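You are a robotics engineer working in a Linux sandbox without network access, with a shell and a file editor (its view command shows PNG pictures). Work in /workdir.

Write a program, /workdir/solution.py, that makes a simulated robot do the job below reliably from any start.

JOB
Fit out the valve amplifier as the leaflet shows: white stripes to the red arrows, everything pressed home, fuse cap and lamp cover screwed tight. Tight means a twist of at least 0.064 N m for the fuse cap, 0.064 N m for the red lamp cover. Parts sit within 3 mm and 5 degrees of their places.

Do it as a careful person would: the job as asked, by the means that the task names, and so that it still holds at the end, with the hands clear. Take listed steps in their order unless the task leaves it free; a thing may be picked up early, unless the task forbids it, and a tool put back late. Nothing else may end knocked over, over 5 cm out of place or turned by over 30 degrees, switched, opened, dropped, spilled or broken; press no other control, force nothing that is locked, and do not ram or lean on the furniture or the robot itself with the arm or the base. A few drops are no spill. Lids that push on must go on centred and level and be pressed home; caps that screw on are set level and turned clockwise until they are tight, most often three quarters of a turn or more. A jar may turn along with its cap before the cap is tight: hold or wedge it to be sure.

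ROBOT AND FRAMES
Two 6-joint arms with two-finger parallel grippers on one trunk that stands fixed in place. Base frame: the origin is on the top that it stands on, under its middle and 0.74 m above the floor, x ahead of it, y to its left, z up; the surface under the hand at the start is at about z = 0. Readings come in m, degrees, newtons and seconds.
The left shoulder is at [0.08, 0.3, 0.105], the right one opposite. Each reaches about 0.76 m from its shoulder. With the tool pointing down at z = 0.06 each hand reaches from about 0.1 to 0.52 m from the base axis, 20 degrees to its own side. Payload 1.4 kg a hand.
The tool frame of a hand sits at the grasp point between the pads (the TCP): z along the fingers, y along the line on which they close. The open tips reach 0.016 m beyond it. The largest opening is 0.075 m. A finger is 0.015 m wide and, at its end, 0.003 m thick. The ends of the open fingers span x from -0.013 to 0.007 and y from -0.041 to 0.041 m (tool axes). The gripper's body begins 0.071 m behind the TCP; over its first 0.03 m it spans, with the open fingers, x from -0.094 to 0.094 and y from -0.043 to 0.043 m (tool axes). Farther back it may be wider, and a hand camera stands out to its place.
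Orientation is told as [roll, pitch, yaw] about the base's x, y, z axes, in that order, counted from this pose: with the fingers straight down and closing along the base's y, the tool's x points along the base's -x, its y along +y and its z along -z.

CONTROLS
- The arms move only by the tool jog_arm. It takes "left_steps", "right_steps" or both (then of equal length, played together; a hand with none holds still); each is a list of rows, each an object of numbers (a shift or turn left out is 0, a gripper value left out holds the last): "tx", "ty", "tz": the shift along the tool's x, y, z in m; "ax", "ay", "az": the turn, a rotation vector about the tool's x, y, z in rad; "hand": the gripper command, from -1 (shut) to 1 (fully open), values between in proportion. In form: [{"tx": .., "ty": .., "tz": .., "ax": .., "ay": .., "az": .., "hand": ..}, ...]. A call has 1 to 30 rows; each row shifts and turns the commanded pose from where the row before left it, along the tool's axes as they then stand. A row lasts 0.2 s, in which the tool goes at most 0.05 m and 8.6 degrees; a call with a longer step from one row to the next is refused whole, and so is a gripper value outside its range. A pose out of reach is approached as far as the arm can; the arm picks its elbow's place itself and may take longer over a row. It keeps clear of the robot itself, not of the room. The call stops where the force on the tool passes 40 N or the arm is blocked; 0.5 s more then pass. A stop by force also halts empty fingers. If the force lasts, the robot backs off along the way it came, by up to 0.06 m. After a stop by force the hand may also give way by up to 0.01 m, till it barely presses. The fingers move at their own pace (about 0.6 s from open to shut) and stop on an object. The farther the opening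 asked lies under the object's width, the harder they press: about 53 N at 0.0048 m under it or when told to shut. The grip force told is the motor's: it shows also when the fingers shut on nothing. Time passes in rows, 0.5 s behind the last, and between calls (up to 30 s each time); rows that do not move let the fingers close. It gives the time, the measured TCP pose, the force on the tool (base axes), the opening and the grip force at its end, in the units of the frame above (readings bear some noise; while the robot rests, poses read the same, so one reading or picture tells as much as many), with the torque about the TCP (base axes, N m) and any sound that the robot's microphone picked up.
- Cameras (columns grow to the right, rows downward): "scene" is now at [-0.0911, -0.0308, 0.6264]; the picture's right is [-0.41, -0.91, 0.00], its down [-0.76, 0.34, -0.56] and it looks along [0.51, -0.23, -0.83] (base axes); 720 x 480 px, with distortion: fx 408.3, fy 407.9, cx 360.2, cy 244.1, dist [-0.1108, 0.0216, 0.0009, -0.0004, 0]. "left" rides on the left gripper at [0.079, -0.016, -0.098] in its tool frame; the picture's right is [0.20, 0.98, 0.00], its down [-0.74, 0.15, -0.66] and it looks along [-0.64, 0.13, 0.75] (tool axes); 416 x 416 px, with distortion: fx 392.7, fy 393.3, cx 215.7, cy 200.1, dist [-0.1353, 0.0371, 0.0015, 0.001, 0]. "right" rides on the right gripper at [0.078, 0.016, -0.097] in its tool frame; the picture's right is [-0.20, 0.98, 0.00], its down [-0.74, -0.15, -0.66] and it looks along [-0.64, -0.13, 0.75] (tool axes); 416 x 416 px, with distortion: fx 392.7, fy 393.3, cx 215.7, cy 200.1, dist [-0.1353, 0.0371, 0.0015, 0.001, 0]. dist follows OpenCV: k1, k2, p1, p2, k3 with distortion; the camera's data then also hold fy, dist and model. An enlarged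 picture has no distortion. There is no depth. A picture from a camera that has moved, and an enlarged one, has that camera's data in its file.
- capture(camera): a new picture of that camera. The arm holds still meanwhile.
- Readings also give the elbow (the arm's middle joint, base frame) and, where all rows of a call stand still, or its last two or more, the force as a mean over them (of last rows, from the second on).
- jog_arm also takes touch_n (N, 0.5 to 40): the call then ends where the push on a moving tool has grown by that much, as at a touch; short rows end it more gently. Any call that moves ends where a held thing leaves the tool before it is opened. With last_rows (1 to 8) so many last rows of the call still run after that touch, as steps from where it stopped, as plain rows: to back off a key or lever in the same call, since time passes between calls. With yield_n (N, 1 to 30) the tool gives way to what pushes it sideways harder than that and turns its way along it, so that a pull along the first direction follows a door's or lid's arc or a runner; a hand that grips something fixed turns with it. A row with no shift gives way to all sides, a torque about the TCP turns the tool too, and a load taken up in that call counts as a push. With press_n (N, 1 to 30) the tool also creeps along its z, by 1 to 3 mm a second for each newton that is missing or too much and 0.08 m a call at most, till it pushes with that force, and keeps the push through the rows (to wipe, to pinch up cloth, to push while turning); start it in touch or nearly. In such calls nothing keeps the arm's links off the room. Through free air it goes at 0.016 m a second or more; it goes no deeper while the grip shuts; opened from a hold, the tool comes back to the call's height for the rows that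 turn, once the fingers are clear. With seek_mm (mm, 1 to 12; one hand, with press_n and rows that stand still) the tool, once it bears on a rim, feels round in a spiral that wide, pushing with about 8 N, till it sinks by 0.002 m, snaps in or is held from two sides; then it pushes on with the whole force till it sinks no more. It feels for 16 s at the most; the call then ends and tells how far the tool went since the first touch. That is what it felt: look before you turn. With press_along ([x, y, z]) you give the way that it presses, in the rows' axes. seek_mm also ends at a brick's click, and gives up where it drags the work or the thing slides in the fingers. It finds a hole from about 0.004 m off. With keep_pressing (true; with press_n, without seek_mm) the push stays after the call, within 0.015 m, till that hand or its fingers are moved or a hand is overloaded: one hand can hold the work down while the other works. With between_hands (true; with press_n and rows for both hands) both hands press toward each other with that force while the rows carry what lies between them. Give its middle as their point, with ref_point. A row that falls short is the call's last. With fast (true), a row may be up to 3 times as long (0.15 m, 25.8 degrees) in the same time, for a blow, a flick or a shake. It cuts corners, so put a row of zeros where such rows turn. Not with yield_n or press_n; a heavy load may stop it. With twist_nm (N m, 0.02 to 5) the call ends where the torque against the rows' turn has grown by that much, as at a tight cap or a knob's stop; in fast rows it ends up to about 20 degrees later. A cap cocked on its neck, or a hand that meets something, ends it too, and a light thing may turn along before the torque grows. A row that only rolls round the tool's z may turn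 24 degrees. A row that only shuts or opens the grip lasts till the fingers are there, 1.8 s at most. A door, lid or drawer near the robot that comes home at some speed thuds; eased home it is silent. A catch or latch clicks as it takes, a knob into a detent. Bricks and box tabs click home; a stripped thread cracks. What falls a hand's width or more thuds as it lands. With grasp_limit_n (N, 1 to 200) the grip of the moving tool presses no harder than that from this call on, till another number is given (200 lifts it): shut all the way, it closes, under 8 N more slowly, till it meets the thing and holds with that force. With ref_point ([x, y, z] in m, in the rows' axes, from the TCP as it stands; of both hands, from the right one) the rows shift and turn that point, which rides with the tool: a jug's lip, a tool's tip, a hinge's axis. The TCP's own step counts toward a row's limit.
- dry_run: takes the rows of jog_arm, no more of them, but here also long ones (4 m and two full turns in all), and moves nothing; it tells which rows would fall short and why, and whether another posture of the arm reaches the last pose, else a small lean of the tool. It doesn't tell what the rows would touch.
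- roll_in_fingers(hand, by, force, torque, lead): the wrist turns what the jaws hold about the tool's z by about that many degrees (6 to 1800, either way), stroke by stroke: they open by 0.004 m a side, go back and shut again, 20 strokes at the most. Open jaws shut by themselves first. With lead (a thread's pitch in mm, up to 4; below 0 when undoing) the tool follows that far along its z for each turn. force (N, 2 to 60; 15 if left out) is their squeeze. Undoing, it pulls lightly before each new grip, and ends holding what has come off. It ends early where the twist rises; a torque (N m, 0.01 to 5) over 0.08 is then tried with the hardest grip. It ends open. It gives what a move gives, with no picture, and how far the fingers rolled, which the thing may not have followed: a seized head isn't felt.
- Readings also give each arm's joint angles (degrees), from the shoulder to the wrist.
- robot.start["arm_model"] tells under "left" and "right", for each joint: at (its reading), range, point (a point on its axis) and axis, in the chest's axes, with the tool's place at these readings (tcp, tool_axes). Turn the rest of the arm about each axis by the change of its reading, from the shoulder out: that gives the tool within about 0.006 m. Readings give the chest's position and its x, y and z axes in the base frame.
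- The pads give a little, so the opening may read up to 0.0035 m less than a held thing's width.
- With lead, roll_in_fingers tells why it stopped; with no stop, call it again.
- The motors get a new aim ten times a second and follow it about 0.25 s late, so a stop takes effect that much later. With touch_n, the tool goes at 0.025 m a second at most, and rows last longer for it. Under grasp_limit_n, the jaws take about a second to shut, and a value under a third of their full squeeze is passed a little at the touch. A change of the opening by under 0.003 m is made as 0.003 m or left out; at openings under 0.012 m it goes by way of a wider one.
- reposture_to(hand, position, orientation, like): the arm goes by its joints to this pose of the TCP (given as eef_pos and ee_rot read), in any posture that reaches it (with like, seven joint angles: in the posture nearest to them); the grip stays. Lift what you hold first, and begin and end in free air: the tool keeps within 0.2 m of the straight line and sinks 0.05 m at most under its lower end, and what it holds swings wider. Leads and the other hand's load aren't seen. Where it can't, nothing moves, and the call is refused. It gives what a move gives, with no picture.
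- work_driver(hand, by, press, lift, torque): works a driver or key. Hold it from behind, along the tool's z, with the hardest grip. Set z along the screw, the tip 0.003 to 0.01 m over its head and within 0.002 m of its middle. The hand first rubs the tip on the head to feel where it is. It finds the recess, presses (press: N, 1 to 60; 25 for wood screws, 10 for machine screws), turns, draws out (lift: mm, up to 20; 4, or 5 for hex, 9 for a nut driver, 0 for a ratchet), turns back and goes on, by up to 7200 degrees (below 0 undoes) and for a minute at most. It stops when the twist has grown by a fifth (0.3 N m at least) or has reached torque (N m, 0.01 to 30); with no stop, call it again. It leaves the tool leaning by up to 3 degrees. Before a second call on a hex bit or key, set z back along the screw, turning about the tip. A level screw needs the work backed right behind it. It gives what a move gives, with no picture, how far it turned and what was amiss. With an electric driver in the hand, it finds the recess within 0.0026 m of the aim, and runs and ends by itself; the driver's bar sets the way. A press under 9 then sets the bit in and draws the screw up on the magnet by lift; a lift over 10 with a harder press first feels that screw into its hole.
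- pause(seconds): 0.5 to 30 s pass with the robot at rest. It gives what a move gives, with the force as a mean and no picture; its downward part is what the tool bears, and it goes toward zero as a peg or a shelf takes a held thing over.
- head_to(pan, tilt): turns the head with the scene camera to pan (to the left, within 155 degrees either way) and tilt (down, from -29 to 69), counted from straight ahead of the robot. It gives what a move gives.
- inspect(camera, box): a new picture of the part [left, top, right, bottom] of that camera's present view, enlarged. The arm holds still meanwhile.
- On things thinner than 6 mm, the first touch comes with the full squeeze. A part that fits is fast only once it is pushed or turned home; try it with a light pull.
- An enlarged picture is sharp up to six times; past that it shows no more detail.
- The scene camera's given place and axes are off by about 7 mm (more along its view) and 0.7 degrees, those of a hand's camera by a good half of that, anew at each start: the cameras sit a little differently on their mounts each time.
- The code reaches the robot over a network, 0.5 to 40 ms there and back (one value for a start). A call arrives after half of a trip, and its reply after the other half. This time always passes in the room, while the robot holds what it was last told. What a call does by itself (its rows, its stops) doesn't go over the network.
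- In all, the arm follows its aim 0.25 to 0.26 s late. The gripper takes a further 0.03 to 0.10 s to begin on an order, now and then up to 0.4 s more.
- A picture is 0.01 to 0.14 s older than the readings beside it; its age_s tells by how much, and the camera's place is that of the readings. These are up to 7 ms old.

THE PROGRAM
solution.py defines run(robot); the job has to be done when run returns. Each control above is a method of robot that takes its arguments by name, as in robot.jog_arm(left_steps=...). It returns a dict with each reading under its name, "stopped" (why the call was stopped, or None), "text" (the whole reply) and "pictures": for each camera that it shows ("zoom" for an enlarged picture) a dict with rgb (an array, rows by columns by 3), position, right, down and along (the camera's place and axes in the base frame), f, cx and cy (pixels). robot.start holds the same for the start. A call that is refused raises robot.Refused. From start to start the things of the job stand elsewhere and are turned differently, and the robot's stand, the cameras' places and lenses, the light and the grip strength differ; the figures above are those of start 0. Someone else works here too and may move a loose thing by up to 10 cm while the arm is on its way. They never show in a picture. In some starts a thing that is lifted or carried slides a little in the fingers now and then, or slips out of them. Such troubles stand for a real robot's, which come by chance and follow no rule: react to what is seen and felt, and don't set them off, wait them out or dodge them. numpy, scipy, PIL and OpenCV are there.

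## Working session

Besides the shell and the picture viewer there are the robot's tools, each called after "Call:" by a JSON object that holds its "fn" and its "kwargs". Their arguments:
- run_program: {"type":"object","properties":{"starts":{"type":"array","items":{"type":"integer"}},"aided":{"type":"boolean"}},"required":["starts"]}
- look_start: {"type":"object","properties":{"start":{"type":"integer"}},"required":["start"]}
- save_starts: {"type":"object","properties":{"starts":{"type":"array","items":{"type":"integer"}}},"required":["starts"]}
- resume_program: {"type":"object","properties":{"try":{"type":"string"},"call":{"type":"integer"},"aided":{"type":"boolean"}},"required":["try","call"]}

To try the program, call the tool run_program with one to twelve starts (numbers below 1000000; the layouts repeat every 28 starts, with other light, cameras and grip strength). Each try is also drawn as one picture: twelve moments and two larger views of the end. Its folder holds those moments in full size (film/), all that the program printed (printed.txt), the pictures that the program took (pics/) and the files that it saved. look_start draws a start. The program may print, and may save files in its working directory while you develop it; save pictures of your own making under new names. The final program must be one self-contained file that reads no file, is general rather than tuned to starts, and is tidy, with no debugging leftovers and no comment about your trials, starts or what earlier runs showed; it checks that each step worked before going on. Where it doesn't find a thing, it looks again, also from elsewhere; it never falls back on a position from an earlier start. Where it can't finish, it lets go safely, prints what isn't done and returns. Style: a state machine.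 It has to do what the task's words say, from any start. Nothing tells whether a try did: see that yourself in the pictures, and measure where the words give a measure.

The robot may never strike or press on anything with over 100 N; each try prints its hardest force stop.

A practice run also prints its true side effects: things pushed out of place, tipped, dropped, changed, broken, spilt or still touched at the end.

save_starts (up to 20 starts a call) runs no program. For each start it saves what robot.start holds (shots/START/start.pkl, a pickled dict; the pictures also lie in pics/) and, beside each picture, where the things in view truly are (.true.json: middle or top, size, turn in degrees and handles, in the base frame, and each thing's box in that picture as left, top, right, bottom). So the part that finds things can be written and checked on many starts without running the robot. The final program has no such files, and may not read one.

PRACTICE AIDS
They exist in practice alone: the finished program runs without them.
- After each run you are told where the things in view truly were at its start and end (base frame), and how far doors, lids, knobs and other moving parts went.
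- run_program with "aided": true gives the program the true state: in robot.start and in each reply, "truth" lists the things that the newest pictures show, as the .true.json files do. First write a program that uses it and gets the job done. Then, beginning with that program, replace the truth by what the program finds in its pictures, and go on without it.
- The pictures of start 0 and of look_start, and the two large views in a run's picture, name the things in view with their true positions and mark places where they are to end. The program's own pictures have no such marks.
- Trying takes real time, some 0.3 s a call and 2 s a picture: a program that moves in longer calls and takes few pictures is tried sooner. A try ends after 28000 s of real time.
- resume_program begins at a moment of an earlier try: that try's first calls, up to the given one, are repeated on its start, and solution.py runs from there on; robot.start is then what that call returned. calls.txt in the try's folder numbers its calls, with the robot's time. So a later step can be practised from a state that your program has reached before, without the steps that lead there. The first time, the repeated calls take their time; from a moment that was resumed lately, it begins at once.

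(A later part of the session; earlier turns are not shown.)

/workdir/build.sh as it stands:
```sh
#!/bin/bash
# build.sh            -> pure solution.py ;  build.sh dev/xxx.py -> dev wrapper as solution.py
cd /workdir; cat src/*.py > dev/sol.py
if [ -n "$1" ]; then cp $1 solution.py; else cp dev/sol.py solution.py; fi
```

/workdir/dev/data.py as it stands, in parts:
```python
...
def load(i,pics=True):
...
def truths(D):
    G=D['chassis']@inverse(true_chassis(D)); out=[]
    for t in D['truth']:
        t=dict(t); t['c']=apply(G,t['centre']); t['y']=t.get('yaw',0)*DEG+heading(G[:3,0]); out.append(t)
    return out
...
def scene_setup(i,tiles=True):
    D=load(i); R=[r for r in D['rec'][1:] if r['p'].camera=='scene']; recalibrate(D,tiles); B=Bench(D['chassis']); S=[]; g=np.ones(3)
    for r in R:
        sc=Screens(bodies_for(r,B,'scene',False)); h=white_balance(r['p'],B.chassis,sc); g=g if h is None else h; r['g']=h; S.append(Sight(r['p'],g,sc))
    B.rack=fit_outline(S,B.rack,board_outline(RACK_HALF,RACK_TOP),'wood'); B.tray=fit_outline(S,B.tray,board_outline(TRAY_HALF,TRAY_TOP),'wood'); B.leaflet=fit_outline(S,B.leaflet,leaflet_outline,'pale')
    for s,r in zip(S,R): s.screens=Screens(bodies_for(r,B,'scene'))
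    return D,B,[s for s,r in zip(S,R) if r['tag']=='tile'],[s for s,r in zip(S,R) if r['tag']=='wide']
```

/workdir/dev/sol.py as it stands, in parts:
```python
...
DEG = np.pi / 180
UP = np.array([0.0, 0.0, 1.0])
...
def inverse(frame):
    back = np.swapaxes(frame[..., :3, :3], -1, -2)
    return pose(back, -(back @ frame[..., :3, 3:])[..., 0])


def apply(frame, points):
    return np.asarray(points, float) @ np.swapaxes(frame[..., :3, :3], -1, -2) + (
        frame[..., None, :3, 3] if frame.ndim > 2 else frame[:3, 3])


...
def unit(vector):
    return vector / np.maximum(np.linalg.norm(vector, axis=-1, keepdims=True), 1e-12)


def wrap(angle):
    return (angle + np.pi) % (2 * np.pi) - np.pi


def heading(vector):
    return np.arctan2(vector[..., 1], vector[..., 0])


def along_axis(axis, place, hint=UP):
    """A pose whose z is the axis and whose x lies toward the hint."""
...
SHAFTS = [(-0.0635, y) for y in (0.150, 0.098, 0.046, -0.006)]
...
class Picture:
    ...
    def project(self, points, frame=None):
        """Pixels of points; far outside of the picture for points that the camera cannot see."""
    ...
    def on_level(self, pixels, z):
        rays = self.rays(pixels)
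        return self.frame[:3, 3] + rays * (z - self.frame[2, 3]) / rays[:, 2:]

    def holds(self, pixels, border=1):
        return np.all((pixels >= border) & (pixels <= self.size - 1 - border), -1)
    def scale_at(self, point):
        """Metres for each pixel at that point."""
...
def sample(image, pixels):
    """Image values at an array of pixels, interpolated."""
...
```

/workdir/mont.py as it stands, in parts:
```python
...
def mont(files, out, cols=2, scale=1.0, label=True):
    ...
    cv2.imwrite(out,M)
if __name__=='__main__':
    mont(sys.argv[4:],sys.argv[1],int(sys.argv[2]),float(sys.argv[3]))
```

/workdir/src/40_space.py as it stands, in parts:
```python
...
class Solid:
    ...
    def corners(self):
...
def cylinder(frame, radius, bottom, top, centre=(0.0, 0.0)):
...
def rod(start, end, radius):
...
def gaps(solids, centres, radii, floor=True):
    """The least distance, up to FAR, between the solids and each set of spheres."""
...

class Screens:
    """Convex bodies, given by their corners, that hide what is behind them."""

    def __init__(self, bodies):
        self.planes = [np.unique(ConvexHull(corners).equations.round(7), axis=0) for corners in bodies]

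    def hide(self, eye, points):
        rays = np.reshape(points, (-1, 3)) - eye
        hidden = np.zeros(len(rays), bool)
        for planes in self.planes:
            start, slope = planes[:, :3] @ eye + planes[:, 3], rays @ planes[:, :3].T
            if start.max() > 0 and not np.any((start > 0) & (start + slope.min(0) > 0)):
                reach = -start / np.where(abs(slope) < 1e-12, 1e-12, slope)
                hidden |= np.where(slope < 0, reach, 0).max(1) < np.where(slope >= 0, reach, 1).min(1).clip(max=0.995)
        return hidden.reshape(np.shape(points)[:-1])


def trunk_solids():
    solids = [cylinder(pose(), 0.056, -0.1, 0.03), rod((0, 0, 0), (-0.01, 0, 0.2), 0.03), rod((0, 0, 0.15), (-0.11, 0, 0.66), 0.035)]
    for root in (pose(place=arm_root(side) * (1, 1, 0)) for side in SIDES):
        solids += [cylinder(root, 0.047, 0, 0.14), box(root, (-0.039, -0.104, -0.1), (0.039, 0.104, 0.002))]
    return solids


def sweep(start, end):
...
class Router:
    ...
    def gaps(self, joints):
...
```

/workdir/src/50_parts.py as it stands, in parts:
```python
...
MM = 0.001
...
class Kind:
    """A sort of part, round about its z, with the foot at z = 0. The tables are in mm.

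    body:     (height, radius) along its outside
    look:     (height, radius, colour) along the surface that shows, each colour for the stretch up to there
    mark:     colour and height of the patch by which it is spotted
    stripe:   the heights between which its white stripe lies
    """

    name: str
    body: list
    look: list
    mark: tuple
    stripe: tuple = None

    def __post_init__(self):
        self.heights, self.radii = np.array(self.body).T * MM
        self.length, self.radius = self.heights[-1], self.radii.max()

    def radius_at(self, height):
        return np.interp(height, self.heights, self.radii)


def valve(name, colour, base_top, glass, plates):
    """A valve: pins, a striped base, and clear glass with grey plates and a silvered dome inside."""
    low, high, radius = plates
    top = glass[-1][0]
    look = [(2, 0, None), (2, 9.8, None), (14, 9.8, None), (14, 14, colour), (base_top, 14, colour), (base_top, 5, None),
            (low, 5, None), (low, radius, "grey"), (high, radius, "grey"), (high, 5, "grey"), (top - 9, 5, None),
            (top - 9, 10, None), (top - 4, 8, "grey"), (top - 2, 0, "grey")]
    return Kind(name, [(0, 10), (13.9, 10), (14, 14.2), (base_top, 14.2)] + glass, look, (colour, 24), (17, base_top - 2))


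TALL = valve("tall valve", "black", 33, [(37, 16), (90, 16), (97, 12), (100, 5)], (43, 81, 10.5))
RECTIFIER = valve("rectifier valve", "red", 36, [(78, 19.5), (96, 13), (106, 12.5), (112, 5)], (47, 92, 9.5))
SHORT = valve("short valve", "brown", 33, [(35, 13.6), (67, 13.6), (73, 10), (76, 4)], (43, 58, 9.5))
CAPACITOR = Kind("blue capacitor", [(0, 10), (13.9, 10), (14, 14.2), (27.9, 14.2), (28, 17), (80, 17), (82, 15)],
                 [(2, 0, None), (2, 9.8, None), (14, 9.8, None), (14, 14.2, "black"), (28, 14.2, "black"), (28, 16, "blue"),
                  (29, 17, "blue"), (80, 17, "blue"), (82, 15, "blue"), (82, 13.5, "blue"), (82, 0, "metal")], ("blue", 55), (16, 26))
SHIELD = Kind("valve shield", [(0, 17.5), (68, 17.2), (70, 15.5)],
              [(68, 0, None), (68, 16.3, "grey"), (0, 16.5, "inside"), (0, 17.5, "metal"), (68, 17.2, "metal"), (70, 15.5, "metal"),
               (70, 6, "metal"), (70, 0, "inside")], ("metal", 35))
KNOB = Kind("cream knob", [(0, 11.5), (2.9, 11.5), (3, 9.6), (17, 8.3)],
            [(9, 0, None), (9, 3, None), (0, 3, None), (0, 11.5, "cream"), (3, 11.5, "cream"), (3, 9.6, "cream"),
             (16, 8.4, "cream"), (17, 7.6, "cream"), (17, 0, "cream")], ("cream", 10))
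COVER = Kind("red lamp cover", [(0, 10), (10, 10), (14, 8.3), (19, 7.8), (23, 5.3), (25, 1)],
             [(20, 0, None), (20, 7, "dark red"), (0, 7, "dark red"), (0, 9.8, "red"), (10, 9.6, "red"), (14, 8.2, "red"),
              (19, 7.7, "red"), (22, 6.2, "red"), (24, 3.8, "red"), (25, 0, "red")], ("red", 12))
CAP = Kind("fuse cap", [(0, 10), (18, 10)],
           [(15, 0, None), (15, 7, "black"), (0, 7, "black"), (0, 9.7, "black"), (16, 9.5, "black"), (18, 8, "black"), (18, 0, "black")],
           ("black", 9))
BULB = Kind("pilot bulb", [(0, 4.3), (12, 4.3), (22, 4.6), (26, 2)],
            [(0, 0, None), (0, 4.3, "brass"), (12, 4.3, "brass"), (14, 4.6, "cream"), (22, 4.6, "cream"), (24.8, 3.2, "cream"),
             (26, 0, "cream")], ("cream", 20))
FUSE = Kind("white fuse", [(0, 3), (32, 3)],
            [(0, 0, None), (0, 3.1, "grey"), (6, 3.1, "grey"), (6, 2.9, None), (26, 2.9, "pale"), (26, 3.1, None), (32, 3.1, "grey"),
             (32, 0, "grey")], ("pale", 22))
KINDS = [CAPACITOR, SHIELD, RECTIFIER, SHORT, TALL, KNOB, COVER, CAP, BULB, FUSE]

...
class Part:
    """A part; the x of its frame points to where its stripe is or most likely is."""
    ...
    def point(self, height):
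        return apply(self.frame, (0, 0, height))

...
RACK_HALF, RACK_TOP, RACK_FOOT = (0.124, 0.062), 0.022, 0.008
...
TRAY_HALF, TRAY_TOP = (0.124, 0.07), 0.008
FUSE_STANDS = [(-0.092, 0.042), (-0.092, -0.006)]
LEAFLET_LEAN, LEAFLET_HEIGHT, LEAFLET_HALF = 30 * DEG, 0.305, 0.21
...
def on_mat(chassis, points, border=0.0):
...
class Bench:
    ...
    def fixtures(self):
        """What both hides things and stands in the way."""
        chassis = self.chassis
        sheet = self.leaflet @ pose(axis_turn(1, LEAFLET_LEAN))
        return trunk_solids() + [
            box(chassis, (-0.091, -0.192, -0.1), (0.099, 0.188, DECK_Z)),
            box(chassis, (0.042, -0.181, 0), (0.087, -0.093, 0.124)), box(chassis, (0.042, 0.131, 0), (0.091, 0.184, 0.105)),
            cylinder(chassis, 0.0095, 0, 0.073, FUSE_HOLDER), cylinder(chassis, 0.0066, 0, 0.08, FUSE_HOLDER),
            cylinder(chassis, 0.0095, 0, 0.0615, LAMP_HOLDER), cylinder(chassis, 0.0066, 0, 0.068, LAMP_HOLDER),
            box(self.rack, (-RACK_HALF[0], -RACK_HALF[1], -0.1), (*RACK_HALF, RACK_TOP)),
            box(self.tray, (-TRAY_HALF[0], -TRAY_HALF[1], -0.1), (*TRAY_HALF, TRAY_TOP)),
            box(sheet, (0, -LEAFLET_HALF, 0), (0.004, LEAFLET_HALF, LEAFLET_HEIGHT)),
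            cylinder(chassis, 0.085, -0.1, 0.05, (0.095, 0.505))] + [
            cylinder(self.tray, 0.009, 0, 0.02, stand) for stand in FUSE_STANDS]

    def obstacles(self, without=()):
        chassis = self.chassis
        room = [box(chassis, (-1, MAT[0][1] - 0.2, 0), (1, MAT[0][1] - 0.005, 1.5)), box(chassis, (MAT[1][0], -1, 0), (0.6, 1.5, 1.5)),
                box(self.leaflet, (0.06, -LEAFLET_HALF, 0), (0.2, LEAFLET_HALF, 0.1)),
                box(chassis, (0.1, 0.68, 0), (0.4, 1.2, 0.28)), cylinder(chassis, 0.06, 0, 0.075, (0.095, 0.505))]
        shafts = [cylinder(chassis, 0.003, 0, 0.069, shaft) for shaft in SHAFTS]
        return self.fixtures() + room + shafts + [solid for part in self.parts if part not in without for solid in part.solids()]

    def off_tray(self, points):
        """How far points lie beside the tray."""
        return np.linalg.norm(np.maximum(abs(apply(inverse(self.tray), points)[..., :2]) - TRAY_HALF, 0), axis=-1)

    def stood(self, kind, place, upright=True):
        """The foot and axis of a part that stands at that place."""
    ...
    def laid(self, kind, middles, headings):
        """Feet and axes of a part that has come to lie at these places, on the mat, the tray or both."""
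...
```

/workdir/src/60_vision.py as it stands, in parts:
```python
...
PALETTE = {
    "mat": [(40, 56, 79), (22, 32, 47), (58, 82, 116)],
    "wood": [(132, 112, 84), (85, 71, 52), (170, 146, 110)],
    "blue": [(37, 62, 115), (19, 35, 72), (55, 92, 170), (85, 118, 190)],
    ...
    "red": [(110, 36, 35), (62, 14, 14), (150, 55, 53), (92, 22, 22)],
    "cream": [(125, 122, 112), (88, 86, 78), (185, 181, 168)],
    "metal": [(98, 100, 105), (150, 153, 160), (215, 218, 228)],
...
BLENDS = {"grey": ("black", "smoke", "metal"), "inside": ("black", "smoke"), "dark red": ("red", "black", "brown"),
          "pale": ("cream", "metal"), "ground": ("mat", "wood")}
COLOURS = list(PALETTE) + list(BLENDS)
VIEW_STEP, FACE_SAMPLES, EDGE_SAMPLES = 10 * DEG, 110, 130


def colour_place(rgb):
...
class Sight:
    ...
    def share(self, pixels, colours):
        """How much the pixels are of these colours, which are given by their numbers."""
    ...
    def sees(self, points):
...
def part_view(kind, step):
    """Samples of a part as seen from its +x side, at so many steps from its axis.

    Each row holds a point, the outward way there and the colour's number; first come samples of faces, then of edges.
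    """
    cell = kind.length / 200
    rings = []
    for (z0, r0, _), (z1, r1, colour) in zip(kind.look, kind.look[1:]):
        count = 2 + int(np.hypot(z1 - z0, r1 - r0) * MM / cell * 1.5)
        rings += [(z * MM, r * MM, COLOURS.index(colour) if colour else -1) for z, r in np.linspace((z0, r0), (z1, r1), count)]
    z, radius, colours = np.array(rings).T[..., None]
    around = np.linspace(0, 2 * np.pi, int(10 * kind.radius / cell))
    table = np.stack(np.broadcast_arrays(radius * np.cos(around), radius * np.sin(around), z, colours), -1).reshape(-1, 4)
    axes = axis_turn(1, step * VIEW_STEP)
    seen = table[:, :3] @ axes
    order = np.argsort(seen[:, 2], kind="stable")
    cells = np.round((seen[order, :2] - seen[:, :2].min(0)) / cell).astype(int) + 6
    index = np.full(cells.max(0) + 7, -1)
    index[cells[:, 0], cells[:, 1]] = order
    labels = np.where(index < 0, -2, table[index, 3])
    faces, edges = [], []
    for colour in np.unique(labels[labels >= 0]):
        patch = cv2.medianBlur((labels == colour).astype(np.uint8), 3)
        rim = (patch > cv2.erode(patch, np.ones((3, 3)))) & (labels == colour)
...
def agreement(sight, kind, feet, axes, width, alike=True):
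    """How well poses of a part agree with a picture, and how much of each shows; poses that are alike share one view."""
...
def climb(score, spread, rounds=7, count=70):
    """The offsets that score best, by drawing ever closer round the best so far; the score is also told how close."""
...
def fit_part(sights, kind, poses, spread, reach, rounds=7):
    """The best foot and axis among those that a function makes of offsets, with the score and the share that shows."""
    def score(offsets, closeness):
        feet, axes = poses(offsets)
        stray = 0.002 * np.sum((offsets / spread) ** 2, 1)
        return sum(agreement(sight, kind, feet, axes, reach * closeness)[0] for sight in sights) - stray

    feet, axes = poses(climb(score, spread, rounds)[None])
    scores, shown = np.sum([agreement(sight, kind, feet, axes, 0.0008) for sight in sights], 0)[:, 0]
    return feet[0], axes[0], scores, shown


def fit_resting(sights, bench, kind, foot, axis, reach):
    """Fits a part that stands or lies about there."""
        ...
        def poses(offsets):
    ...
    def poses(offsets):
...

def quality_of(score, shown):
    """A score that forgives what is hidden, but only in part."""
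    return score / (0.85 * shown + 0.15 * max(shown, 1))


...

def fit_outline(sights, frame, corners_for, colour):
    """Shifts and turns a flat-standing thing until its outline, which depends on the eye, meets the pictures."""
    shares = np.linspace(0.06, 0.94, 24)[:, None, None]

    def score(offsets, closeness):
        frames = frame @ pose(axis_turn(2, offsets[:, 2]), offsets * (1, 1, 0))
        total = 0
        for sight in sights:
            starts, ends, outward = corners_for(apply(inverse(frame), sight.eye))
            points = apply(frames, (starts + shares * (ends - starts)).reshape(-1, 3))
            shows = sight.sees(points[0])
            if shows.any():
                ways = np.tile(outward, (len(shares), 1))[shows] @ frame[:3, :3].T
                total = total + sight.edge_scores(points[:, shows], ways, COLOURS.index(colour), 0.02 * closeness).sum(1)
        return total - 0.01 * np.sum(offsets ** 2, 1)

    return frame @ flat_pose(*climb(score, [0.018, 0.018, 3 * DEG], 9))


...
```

View /tmp/a.png

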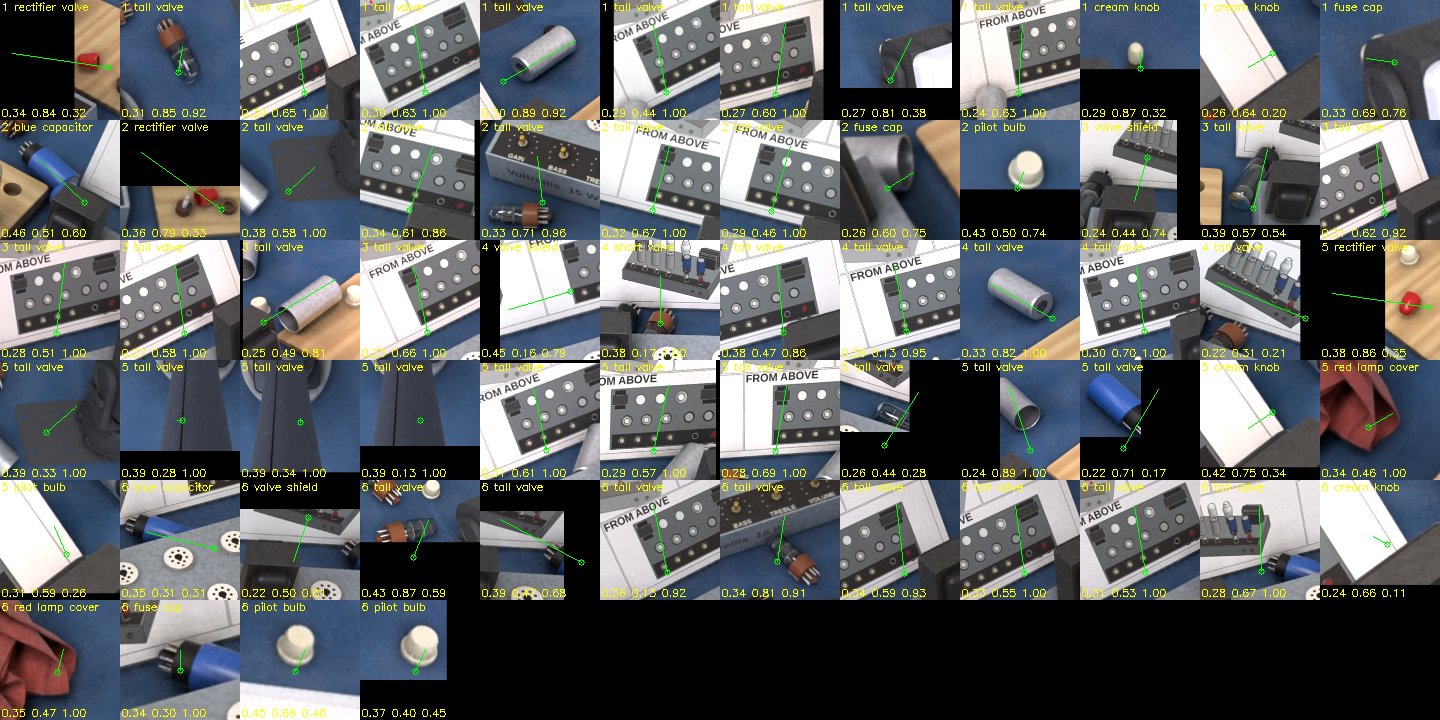

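```bash
cd /workdir; python3 - <<'E'
s=open('src/40_space.py').read()
a=s.index('class Screens'); b=s.index('def trunk_solids')
s=s[:a]+'''class Screens:
    """Convex bodies, given by their corners, that hide what is behind them."""

    def __init__(self, bodies):
        self.planes = [np.unique(ConvexHull(corners).equations.round(7), axis=0) for corners in bodies]
        self.middles = np.reshape([corners.mean(0) for corners in bodies], (-1, 3))
        self.radii = np.array([np.linalg.norm(corners - corners.mean(0), axis=1).max() for corners in bodies])

    def hide(self, eye, points):
        rays = np.reshape(points, (-1, 3)) - eye
        hidden = np.zeros(len(rays), bool)
        if len(rays):
            way, distances = unit(rays.mean(0)), np.linalg.norm(self.middles - eye, axis=1)
            apart = np.arccos(np.clip(unit(self.middles - eye) @ way, -1, 1)) - np.arcsin(np.minimum(self.radii / distances, 1))
            for index in np.flatnonzero((apart < np.arccos(min((unit(rays) @ way).min(), 1))) | (distances < self.radii)):
                planes = self.planes[index]
                start, slope = planes[:, :3] @ eye + planes[:, 3], rays @ planes[:, :3].T
                if start.max() > 0 and not np.any((start > 0) & (start + slope.min(0) > 0)):
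                    reach = -start / np.where(abs(slope) < 1e-12, 1e-12, slope)
                    hidden |= np.where(slope < 0, reach, 0).max(1) < np.where(slope >= 0, reach, 1).min(1).clip(max=0.995)
        return hidden.reshape(np.shape(points)[:-1])


'''+s[b:]
s=s.replace("rod((0, 0, 0), (-0.01, 0, 0.2), 0.03), rod((0, 0, 0.15), (-0.11, 0, 0.66), 0.035)","rod((0, 0, 0), (-0.01, 0, 0.2), 0.035), rod((0, 0, 0.15), (-0.1, 0, 0.57), 0.035)")
open('src/40_space.py','w').write(s)

s=open('src/50_parts.py').read()
s=s.replace('''    name: str
    body: list''','''    name: str
    count: int
    body: list''').replace("def valve(name, colour,","def valve(name, count, colour,").replace("return Kind(name, [(0, 10)","return Kind(name, count, [(0, 10)")
for n,c in (("tall valve",2),("rectifier valve",1),("short valve",3),("blue capacitor",2),("valve shield",3),("cream knob",4),("red lamp cover",1),("fuse cap",1),("pilot bulb",1),("white fuse",1)):
    s=s.replace('("%s", '%n,'("%s", %d, '%(n,c))
a=s.index('SHIELD = Kind'); b=s.index('KNOB = Kind')
s=s[:a]+s[a:b].replace('"metal"','"steel"').replace('("steel", 35)','("pale", 35)')+s[b:]
s=s.replace("KINDS = [CAPACITOR, SHIELD, RECTIFIER, SHORT, TALL, KNOB, COVER, CAP, BULB, FUSE]","KINDS = [CAPACITOR, SHORT, COVER, RECTIFIER, KNOB, SHIELD, BULB, TALL, CAP, FUSE]")
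s=s.replace('''            cylinder(chassis, 0.085, -0.1, 0.05, (0.095, 0.505))] + [
            cylinder(self.tray, 0.009, 0, 0.02, stand) for stand in FUSE_STANDS]
''','''            cylinder(chassis, 0.095, -0.1, 0.03, (0.095, 0.505))]
''').replace('''        shafts = [cylinder(chassis, 0.003, 0, 0.069, shaft) for shaft in SHAFTS]
        return self.fixtures() + room + shafts + [''','''        room += [cylinder(chassis, 0.003, 0, 0.069, shaft) for shaft in SHAFTS]
        room += [cylinder(self.tray, 0.009, 0, STAND_TOP, stand) for stand in FUSE_STANDS]
        return self.fixtures() + room + [''').replace("FUSE_STANDS = [(-0.092, 0.042), (-0.092, -0.006)]","FUSE_STANDS, STAND_TOP = [(-0.092, 0.04), (-0.092, -0.006)], 0.02")
s=s.replace('''    def off_tray(self''','''    def missing(self, kind):
        return kind.count - sum(part.kind is kind for part in self.parts)

    def ground(self, sight, pixels):
        """Where the rays of these pixels meet the rack, the tray or the mat."""
        places = sight.picture.on_level(pixels, 0.001)
        for frame, half, top in ((self.tray, TRAY_HALF, TRAY_TOP), (self.rack, RACK_HALF, RACK_TOP)):
            above = sight.picture.on_level(pixels, top + 0.001)
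            inside = [np.all(abs(apply(inverse(frame), points)[:, :2]) < np.add(half, 0.002), 1) for points in (above, places)]
            places = np.where(np.any(inside, 0)[:, None], above, places)
        return places

    def off_tray(self''')
open('src/50_parts.py','w').write(s)

s=open('src/60_vision.py').read()
s=s.replace('''"pale": ("cream", "metal"), "ground"''','''"pale": ("cream", "metal"), "steel": ("cream", "metal", "smoke"), "ground"''')
a=s.index('def quality_of('); b=s.index('def fit_outline(')
s=s[:a]+'''def bare_share(sight, bench, part):
    """The share of a part's outline beyond which the mat or a board shows, of that where one of them should."""
    pixels = sight.picture.project(np.concatenate([solid.corners() for solid in part.solids()]))
    if pixels.min() < -2000:
        return 0.0
    outline = pixels[ConvexHull(pixels).vertices]
    lengths = np.cumsum(np.linalg.norm(outline - np.roll(outline, 1, 0), axis=1))
    outline = np.column_stack([np.interp(np.arange(40) / 40 * lengths[-1], lengths, row, period=lengths[-1]) for row in outline.T])
    outline += unit(outline - pixels.mean(0)) * 0.004 / sight.picture.scale_at(part.middle)
    shows = sight.sees(bench.ground(sight, outline))
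    return (np.sum(sight.share(outline, COLOURS.index("ground"))[shows]) + 2) / (np.sum(shows) + 6)


def quality_of(sight, bench, part):
    """How surely a picture shows this part: it has to match, to be mostly in view and to stand out from the ground."""
    score, shown = agreement(sight, part.kind, part.frame[None, :3, 3], part.frame[None, :3, 2], 0.0008)
    return float(score[0] / max(shown[0], 0.8) * np.clip((bare_share(sight, bench, part) - 0.2) / 0.55, 0, 1))


def spots(sight, bench, kind):
    """Pixels round which a picture has the kind's mark colour in front of open ground."""
    picture, layer = sight.picture, sight.layer(kind.mark[0]).astype(np.float32)
    level = picture.on_level(picture.size / 2, kind.radius)[0]
    size = max(3, int(0.8 * min(kind.radius, 0.011) / min(picture.scale_at(level), 0.002)) | 1)
    patches = cv2.GaussianBlur(layer, (0, 0), size / 2.5) + cv2.GaussianBlur(layer, (0, 0), size) / 2
    rows, columns = np.nonzero((patches == cv2.dilate(patches, np.ones((2 * size + 1, 2 * size + 1)))) & (patches > 140))
    pixels = np.column_stack([columns, rows]).astype(float)
    pixels = pixels[picture.holds(pixels, 1.5 * size)]
    if not len(pixels):
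        return pixels
    places = bench.ground(sight, pixels)
    ring = np.array([(np.cos(a), np.sin(a), 0) for a in np.arange(16) * np.pi / 8]) @ picture.frame[:3, :3].T
    around = picture.project(places[:, None] + ring * (kind.radius + min(kind.length / 2, 0.018)))
    bare = sight.share(around, COLOURS.index("ground")).mean(1)
    return pixels[(picture.rays(pixels)[:, 2] < 0) & on_mat(bench.chassis, places) & sight.sees(places) & (bare > 0.15)]


def explain(sight, bench, kind, pixel, solids):
    """The part that best explains a spot of its mark colour, or None."""
    mark = kind.mark[1] * MM
    sides = np.arange(24) * 15 * DEG
    level = np.column_stack([np.cos(sides), np.sin(sides), 0 * sides])
    place = sight.picture.on_level(pixel, kind.radius)[0]
    place = sight.picture.on_level(pixel, kind.radius + TRAY_TOP * (bench.off_tray(place) == 0))[0]
    slides = (-0.014, 0, 0.014) if kind in (SHIELD, CAPACITOR) else (0,)
    middles = np.concatenate([place + level * (kind.length / 2 - mark + slide) for slide in slides])
    feet, axes = bench.laid(kind, middles, np.tile(sides, len(slides)))
    for upright in (True, False) if kind in (SHIELD, KNOB, CAPACITOR, CAP) else (True,):
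        for height in (mark - kind.length / 4, mark, mark + kind.length / 4):
            ground = bench.stood(kind, sight.picture.on_level(pixel, height)[0])[0][2]
            foot, axis = bench.stood(kind, sight.picture.on_level(pixel, ground + height)[0], upright)
            feet, axes = np.vstack([feet, foot]), np.vstack([axes, axis])
    scores, shown = agreement(sight, kind, feet, axes, 0.25 * kind.radius, alike=False)
    cores = feet[:, None] + axes[:, None] * np.array([0.35, 0.5, 0.8])[:, None] * kind.length
    scores[(gaps(solids, cores, 0.4 * kind.radius, floor=False) < 0) | (shown < 0.4)] = -1
    fits = []
    while len(fits) < 3 and scores.max() > max([0.2] + [0.6 * part.quality for part in fits]):
        best = np.argmax(scores)
        foot, axis = fit_resting([sight], bench, kind, feet[best], axes[best], 0.3 * kind.radius + 0.001)
        fits.append(Part(kind, along_axis(axis, foot)))
        fits[-1].quality = quality_of(sight, bench, fits[-1]) - 0.05 * (axis[2] < -0.8)
        scores[axes @ axes[best] > 0.8] = -1
    return max(fits, key=lambda part: part.quality, default=None)


def overlap(first, second):
    cores = first.point(np.array([0.2, 0.5, 0.8]) * first.kind.length)
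    return gaps(second.solids(), cores, 0.5 * first.kind.radius, floor=False) < 0


def find_parts(sights, bench, kinds):
    """Parts of these kinds that show and do not overlap, best first."""
    solids, found = bench.obstacles(), []
    for kind in kinds:
        seeds = [(sight, pixel) for sight in sights for pixel in spots(sight, bench, kind)]
        for sight, pixel in sorted(seeds, key=lambda seed: np.max(abs(seed[1] / seed[0].picture.size - 0.5))):
            sure = [solid for part in found if part.quality > SURE_QUALITY for solid in part.solids()]
            ray = np.linspace(*bench.ground(sight, pixel[None]), *sight.picture.on_level(pixel, 0.1), 30)
            if gaps(sure, ray, 0.002, floor=False) > 0:
                part = explain(sight, bench, kind, pixel, solids)
                if part and part.quality > LEAST_QUALITY:
                    part.sight = sight
                    found.append(part)
    kept = []
    for part in sorted(found, key=lambda part: -part.quality):
        if not any(overlap(part, other) or overlap(other, part) for other in kept):
            kept.append(part)
    return kept


'''+s[b:]
s=s.replace('''    feet, axes = poses(climb(score, spread, rounds)[None])
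    scores, shown = np.sum([agreement(sight, kind, feet, axes, 0.0008) for sight in sights], 0)[:, 0]
    return feet[0], axes[0], scores, shown
''','''    feet, axes = poses(climb(score, spread, rounds)[None])
    return feet[0], axes[0]
''').replace("that a function makes of offsets, with the score and the share that shows.","that a function makes of offsets.")
s=s.replace("VIEW_STEP, FACE_SAMPLES, EDGE_SAMPLES = 10 * DEG, 110, 130\n","VIEW_STEP, FACE_SAMPLES, EDGE_SAMPLES = 10 * DEG, 110, 130\nLEAST_QUALITY, SURE_QUALITY = 0.2, 0.42\n")
open('src/60_vision.py','w').write(s)
s=open('src/50_parts.py').read()
s=s.replace("        return apply(self.frame, (0, 0, height))","        return self.frame[:3, 3] + np.multiply.outer(height, self.frame[:3, 2])")
open('src/50_parts.py','w').write(s)
E
./build.sh dev/e6.py; cd /tmp/w; cat > t2.py <<'E'
from data import *
def match(T,part):
    c=[t for t in T if t['name']==part.kind.name]
    if not c: return None,9
    t=min(c,key=lambda t:np.linalg.norm(t['c']-part.middle)); return t,np.linalg.norm(t['c']-part.middle)
def crop(s,mid,big,txt,p=None):
    pic=s.picture; c=pic.project(mid); h=(.07 if big else .04)/pic.scale_at(mid)
    M=np.array([[60/h,0,60-c[0]*60/h],[0,60/h,60-c[1]*60/h]]); im=cv2.warpAffine(np.clip(s.rgb*1.5,0,255).astype(np.uint8)[...,::-1],M,(120,120))
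    f=lambda x:tuple(np.round(M@np.r_[pic.project(x),1]).astype(int))
    cv2.putText(im,txt,(1,10),0,.35,(0,255,0))
    if p: cv2.line(im,f(p.point(0)),f(p.point(p.kind.length)),(0,255,0)); cv2.circle(im,f(p.point(0)),3,(0,255,0)); cv2.putText(im,'%.2f'%p.quality,(1,116),0,.4,(0,255,0))
    return im
if __name__=='__main__':
  bad=[]; miss=[]; Q={}; t0=time.time(); E={}
  for i in map(int,sys.argv[1:]):
    D,B,S,W=scene_setup(i); T=truths(D); P=find_parts(S,B,KINDS[:-1]); got=set()
    for p in P:
        t,d=match(T,p); ok=d<.012 and (t['tilt']<30)==(p.frame[2,2]>.8)
        if ok and p.kind.stripe and t['tilt']>30: ok=abs(wrap(heading(p.frame[:3,2])-t['y']+np.pi/2))<.5
        Q.setdefault(p.kind.name,[[],[]])[not ok].append(round(p.quality*100))
        if ok: got.add(id(t)); E.setdefault(p.kind.name,[]).append(d*1000)
        else: bad.append(crop(p.sight,p.middle,p.kind.length>.05,'%d %s'%(i,p.kind.name),p))
    for t in T:
        k=[k for k in KINDS[:-1] if k.name==t['name']]
        if k and id(t) not in got:
            s=min(S,key=lambda s:np.abs(s.picture.project(t['c'])/s.picture.size-.5).max())
            if s.sees(t['c']+UP*.003): miss.append(crop(s,t['c'],k[0].length>.05,'%d miss %s'%(i,t['name'])))
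  for k,(g,b) in Q.items(): print(k,len(g),sorted(g)[:8],np.median(g),'bad',sorted(b)[::-1],'err',np.percentile(E[k],[50,90,100]))
  print(time.time()-t0); mont((bad+miss)[:120],'/tmp/a.png',12)
E
rm -f /tmp/a.png; python3 t2.py $(seq 1 27)
```

```text
cream knob 64 [36, 44, 49, 50, 51, 53, 55, 60] 72.0 bad [73, 65, 64, 63, 62, 58, 58, 58, 56, 54, 53, 52, 52, 49, 49, 48, 48, 45, 45, 44, 29] err [2.1 5.8 7. ]
valve shield 62 [27, 48, 49, 52, 53, 53, 54, 56] 69.0 bad [39, 36, 29] err [2.9 6.8 9.8]
blue capacitor 41 [27, 28, 32, 32, 33, 33, 34, 35] 57.0 bad [66, 62, 54, 53, 52, 46] err [ 2.4  5.4 10.8]
short valve 79 [32, 34, 39, 40, 41, 43, 43, 43] 56.0 bad [32] err [ 2.2  6.1 10.1]
red lamp cover 20 [42, 56, 59, 61, 61, 62, 63, 64] 72.5 bad [72, 48, 43, 34, 33, 29, 26, 24, 21, 21, 21] err [3.3 7.5 9.4]
tall valve 42 [30, 32, 32, 35, 35, 36, 37, 37] 49.0 bad [54, 49, 46, 46, 46, 45, 43, 42, 42, 41, 29, 27, 26, 23, 22, 21, 21] err [3.3 6.1 9.1]
rectifier valve 21 [45, 46, 48, 50, 50, 51, 52, 55] 58.0 bad [60, 59, 52] err [3.1 6.6 7.7]
fuse cap 7 [49, 50, 57, 58, 59, 60, 69] 58.0 bad [72, 68, 68, 67, 66, 62, 61, 61, 60, 59, 59, 52, 36, 34, 23, 23, 21, 21, 21] err [1.9 4.1 5. ]
pilot bulb 20 [41, 46, 47, 49, 49, 51, 51, 52] 53.0 bad [30] err [ 2.3  5.4 10.3]
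148.0165765285492
```

View /tmp/a.png

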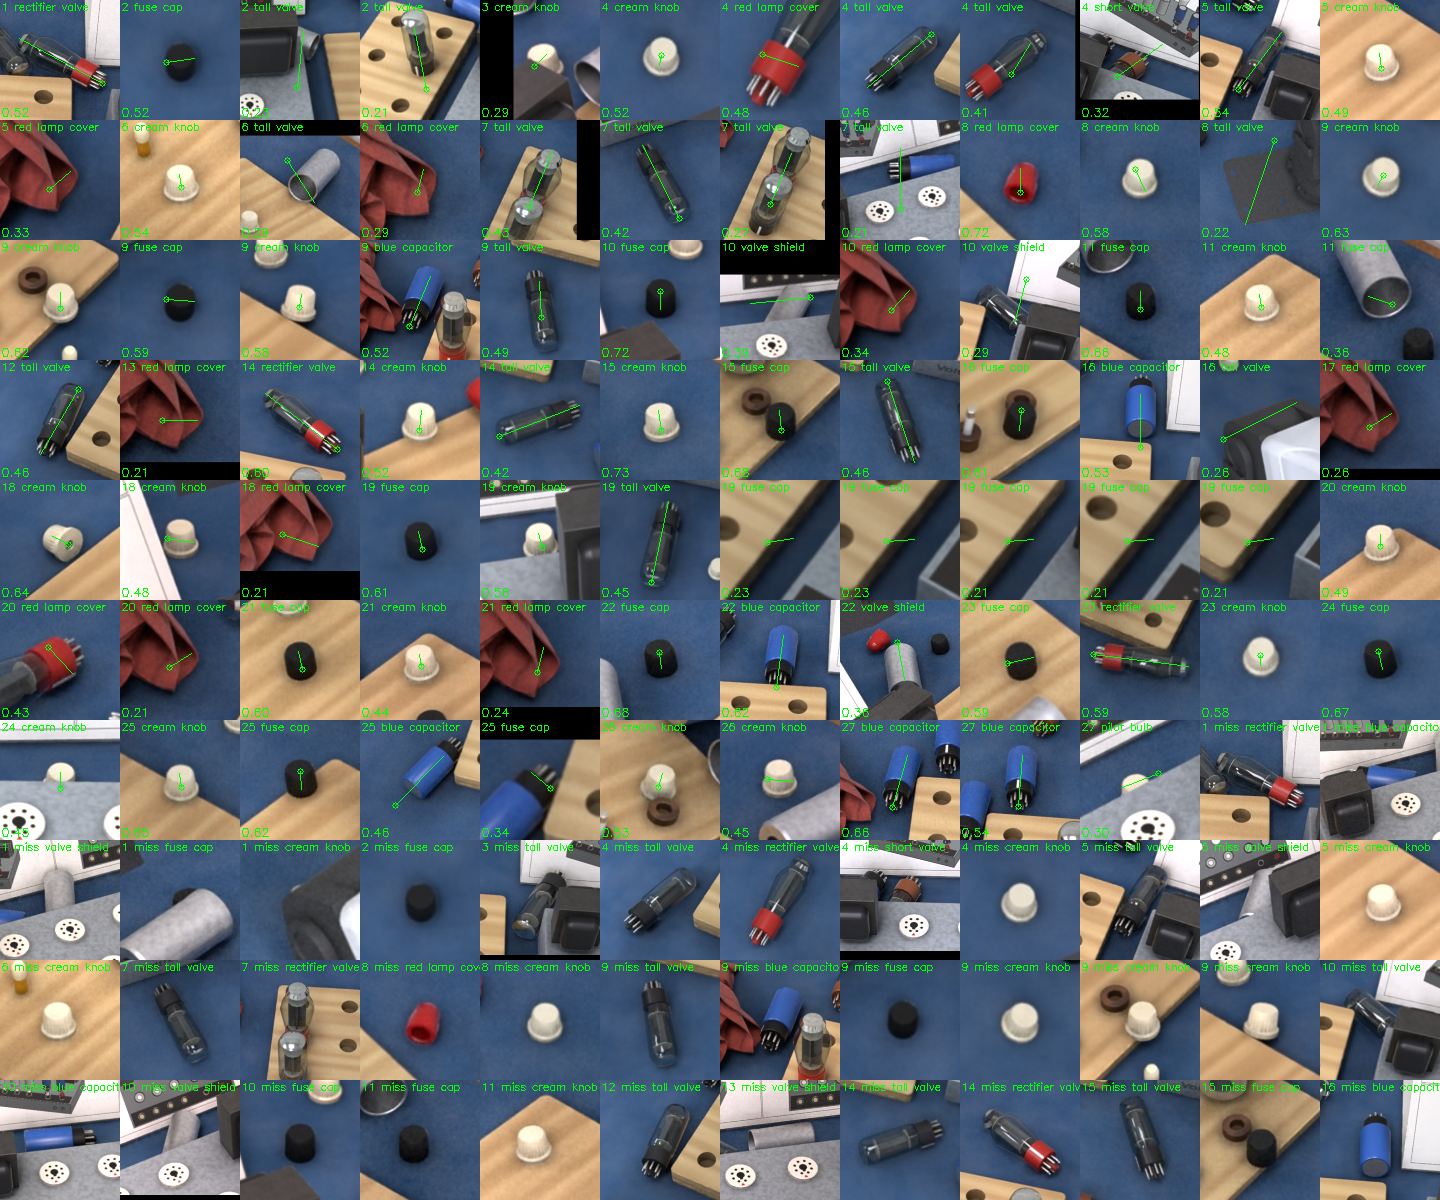

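```bash
cd /tmp/w; cat > t9.py <<'E'
from data import *
import collections
res=pickle.load(open('tp.pkl','rb')); G=[];Gw=[];M=[];CL=[];BS=[]; cnt=collections.Counter()
for i in range(28):
    for t,r in res[i]: cnt[t['name'],'lie' if 30<t['tilt']<150 else ('up' if t['tilt']<30 else 'down'),t['foot_top_z'][0] if not 30<t['tilt']<150 else 0]+=1
for k in sorted(cnt): print(k,cnt[k])
for i in range(1,28,2):
    D,B,S,W=scene_setup(i)
    for t,r in res[i]:
        if not r or r['shown']<.9 or t['name']!='tall valve' or t['tilt']<30 or r['b'] not in(0,1,23): continue
        s=S[r['j']]; side=unit(np.cross(r['axis'],s.eye-t['c']))
        f=lambda zs,rs:sample(s.rgb,s.picture.project(np.array([r['foot']+r['axis']*z+side*x*g for z in zs for x in rs for g in(1,-1)])))
        G+=list(f(np.arange(.04,.085,.004),(.0125,.0135))); M+=list(f(np.arange(.04,.085,.004),(.019,.02))); BS+=list(f(np.arange(.017,.031,.003),(0.002,.006,.01)))
    for s in S:
        P=apply(B.chassis,np.random.uniform(-.04,.04,(100,3))*(1,1,0)+(.095,.505,.04)); px=s.picture.project(P); CL+=list(sample(s.rgb,px)[s.picture.holds(px)])
for n,v in (('glass',G),('mat',M),('cloth',CL),('base',BS)):
    v=np.array(v); log=np.log(v+8); print(n,len(v),'a',np.percentile(log[:,0]-log[:,1],[10,25,50,75,90])*100,'b',np.percentile(log[:,2]-log[:,1],[10,25,50,75,90])*100,'l',np.percentile(v[:,1],[10,50,90]),np.median(v,0))
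E
python3 t9.py
```

```text
('blue capacitor', 'lie', 0) 53
('blue capacitor', 'up', 0.008) 3
('cream knob', 'lie', 0) 4
('cream knob', 'up', -0.002) 1
('cream knob', 'up', 0.0) 86
('cream knob', 'up', 0.008) 16
('fuse cap', 'up', 0.0) 18
('fuse cap', 'up', 0.008) 8
('pilot bulb', 'up', 0.0) 20
('pilot bulb', 'up', 0.008) 7
('rectifier valve', 'lie', 0) 20
('rectifier valve', 'up', 0.008) 8
('red lamp cover', 'lie', 0) 28
('short valve', 'lie', 0) 75
('short valve', 'up', 0.0) 1
('short valve', 'up', 0.008) 8
('tall valve', 'lie', 0) 48
('tall valve', 'up', 0.008) 8
('valve shield', 'lie', 0) 84
('white fuse', 'up', 0.008) 28
glass 960 a [-32.9 -30.3 -26.5 -20.9 -14.5] b [17.4 20.9 24.1 26.5 28. ] l [23.9 31.4 44.4] [22.3 31.4 42.1]
mat 960 a [-30.5 -28.8 -26.9 -25.  -22.8] b [26.5 27.9 29.1 30.3 31.4] l [38.  46.3 57.3] [33.6 46.3 64.9]
cloth 4652 a [58.5 61.8 65.1 68.1 70.5] b [-6.  -5.  -3.9 -2.9 -1.8] l [47.8 56.1 63.2] [114.5  56.1  53.6]
base 600 a [-7.  -3.6 -1.4 -0.1  1.1] b [ 2.6  4.   5.4  8.4 12.8] l [19.7 30.8 53.9] [30.2 30.8 32.6]
```

```bash
cd /workdir; python3 - <<'E'
s=open('src/50_parts.py').read()
a=s.index('def valve('); b=s.index('TALL = ')
s=s[:a]+'''def valve(name, count, colour, base_top, glass, plates):
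    """A valve: pins, a striped base, and clear glass with grey plates and a silvered dome inside."""
    low, high, radius = plates
    top = glass[-1][0]
    look = [(2, 0, None), (2, 9.8, None), (14, 9.8, "grey" if colour == "black" else None), (14, 14, colour), (base_top, 14, colour),
            (base_top, 5, None), (low, 5, None), (low, radius, "grey"), (high, radius, "grey"), (high, 5, "grey"), (top - 9, 5, None),
            (top - 9, 10, None), (top - 4, 8, "grey"), (top - 2, 0, "grey"), (base_top, 14, None)]
    look += [(height, width - 0.4, "glass") for height, width in glass]
    return Kind(name, count, [(0, 10), (13.9, 10), (14, 14.2), (base_top, 14.2)] + glass, look, (colour, 24), (17, base_top - 2))


'''+s[b:]
s=s.replace("[(78, 19.5), (96, 13), (106, 12.5), (112, 5)]","[(78, 19), (96, 13), (106, 12.5), (112, 5)]")
open('src/50_parts.py','w').write(s)
s=open('src/60_vision.py').read()
s=s.replace('''    "mat": [(40, 56, 79), (22, 32, 47), (58, 82, 116)],
''','''    "mat": [(40, 56, 79), (30, 43, 62), (58, 82, 116)],
    "dim": [(23, 31, 42), (14, 20, 28)],
''').replace('''    "cream": [(125''','''    "cloth": [(114, 56, 54), (70, 33, 32)],
    "cream": [(125''').replace('''"ground": ("mat", "wood")''','''"glass": ("dim", "wood"),
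          "ground": ("mat", "dim", "wood")''')
s=s.replace('''    order = np.argsort(seen[:, 2], kind="stable")''','''    order = np.argsort(seen[:, 2] - (table[:, 3] == COLOURS.index("glass")), kind="stable")''')
s=s.replace('''(z1, r1), count)]
    z, radius''','''(z1, r1), count)]
    z, radius''')
s=s.replace('''    for (z0, r0, _), (z1, r1, colour) in zip(kind.look, kind.look[1:]):
        count''','''    for (z0, r0, _), (z1, r1, colour) in zip(kind.look, kind.look[1:]):
        if colour is None and z1 < z0:
            continue
        count''')
s=s.replace('''    scores[(gaps(solids, cores, 0.4 * kind.radius, floor=False) < 0) | (shown < 0.4)] = -1
''','''    scores += likelihood(kind, feet, axes)
    scores[(gaps(solids, cores, 0.4 * kind.radius, floor=False) < 0) | (shown < 0.4)] = -1
''').replace("quality_of(sight, bench, fits[-1]) - 0.05 * (axis[2] < -0.8)","quality_of(sight, bench, fits[-1]) + likelihood(kind, foot, axis)")
s=s.replace('''def explain(''','''def likelihood(kind, feet, axes):
    """A penalty for ways of resting that a part would hardly come to."""
    upright, lying = axes[..., 2] > 0.8, abs(axes[..., 2]) <= 0.8
    if kind.stripe:
        usual = lying | upright & (feet[..., 2] > 0.004)
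    else:
        usual = upright if kind in (KNOB, CAP, BULB, FUSE) else lying
    return np.where(usual, 0.0, -0.12)


def explain(''')
open('src/60_vision.py','w').write(s)
E
./build.sh dev/e6.py; cd /tmp/w; rm -f /tmp/a.png; python3 t2.py $(seq 1 27)
```

```text
cream knob 80 [28, 35, 35, 42, 44, 45, 45, 46] 70.0 bad [73, 52, 51, 51, 24] err [2.1 5.8 7. ]
valve shield 65 [21, 24, 26, 32, 48, 48, 50, 52] 67.0 bad [40, 35, 26, 21] err [3.2 6.6 9.7]
blue capacitor 42 [27, 29, 31, 31, 32, 33, 33, 34] 55.5 bad [64, 60, 54, 52, 51] err [ 2.4  5.4 10.8]
red lamp cover 21 [38, 54, 55, 55, 56, 56, 61, 62] 67.0 bad [51, 41, 38] err [4.6 7.3 8. ]
short valve 76 [21, 22, 26, 29, 32, 34, 35, 35] 41.5 bad [21, 21] err [ 2.3  7.5 11. ]
tall valve 44 [30, 31, 31, 33, 33, 34, 34, 35] 39.0 bad [45, 36, 36, 33, 28, 26, 24, 24, 24, 22, 22] err [ 2.4  7.4 10.1]
rectifier valve 20 [31, 32, 33, 33, 33, 35, 36, 37] 37.5 bad [37, 35, 31] err [ 2.7  9.3 10.7]
fuse cap 19 [42, 43, 48, 48, 48, 49, 51, 51] 55.0 bad [23, 22, 21, 21, 21] err [3.4 5.8 8.3]
pilot bulb 20 [41, 46, 47, 49, 49, 51, 51, 52] 53.0 bad [] err [ 2.3  5.4 10.3]
152.45749020576477
```

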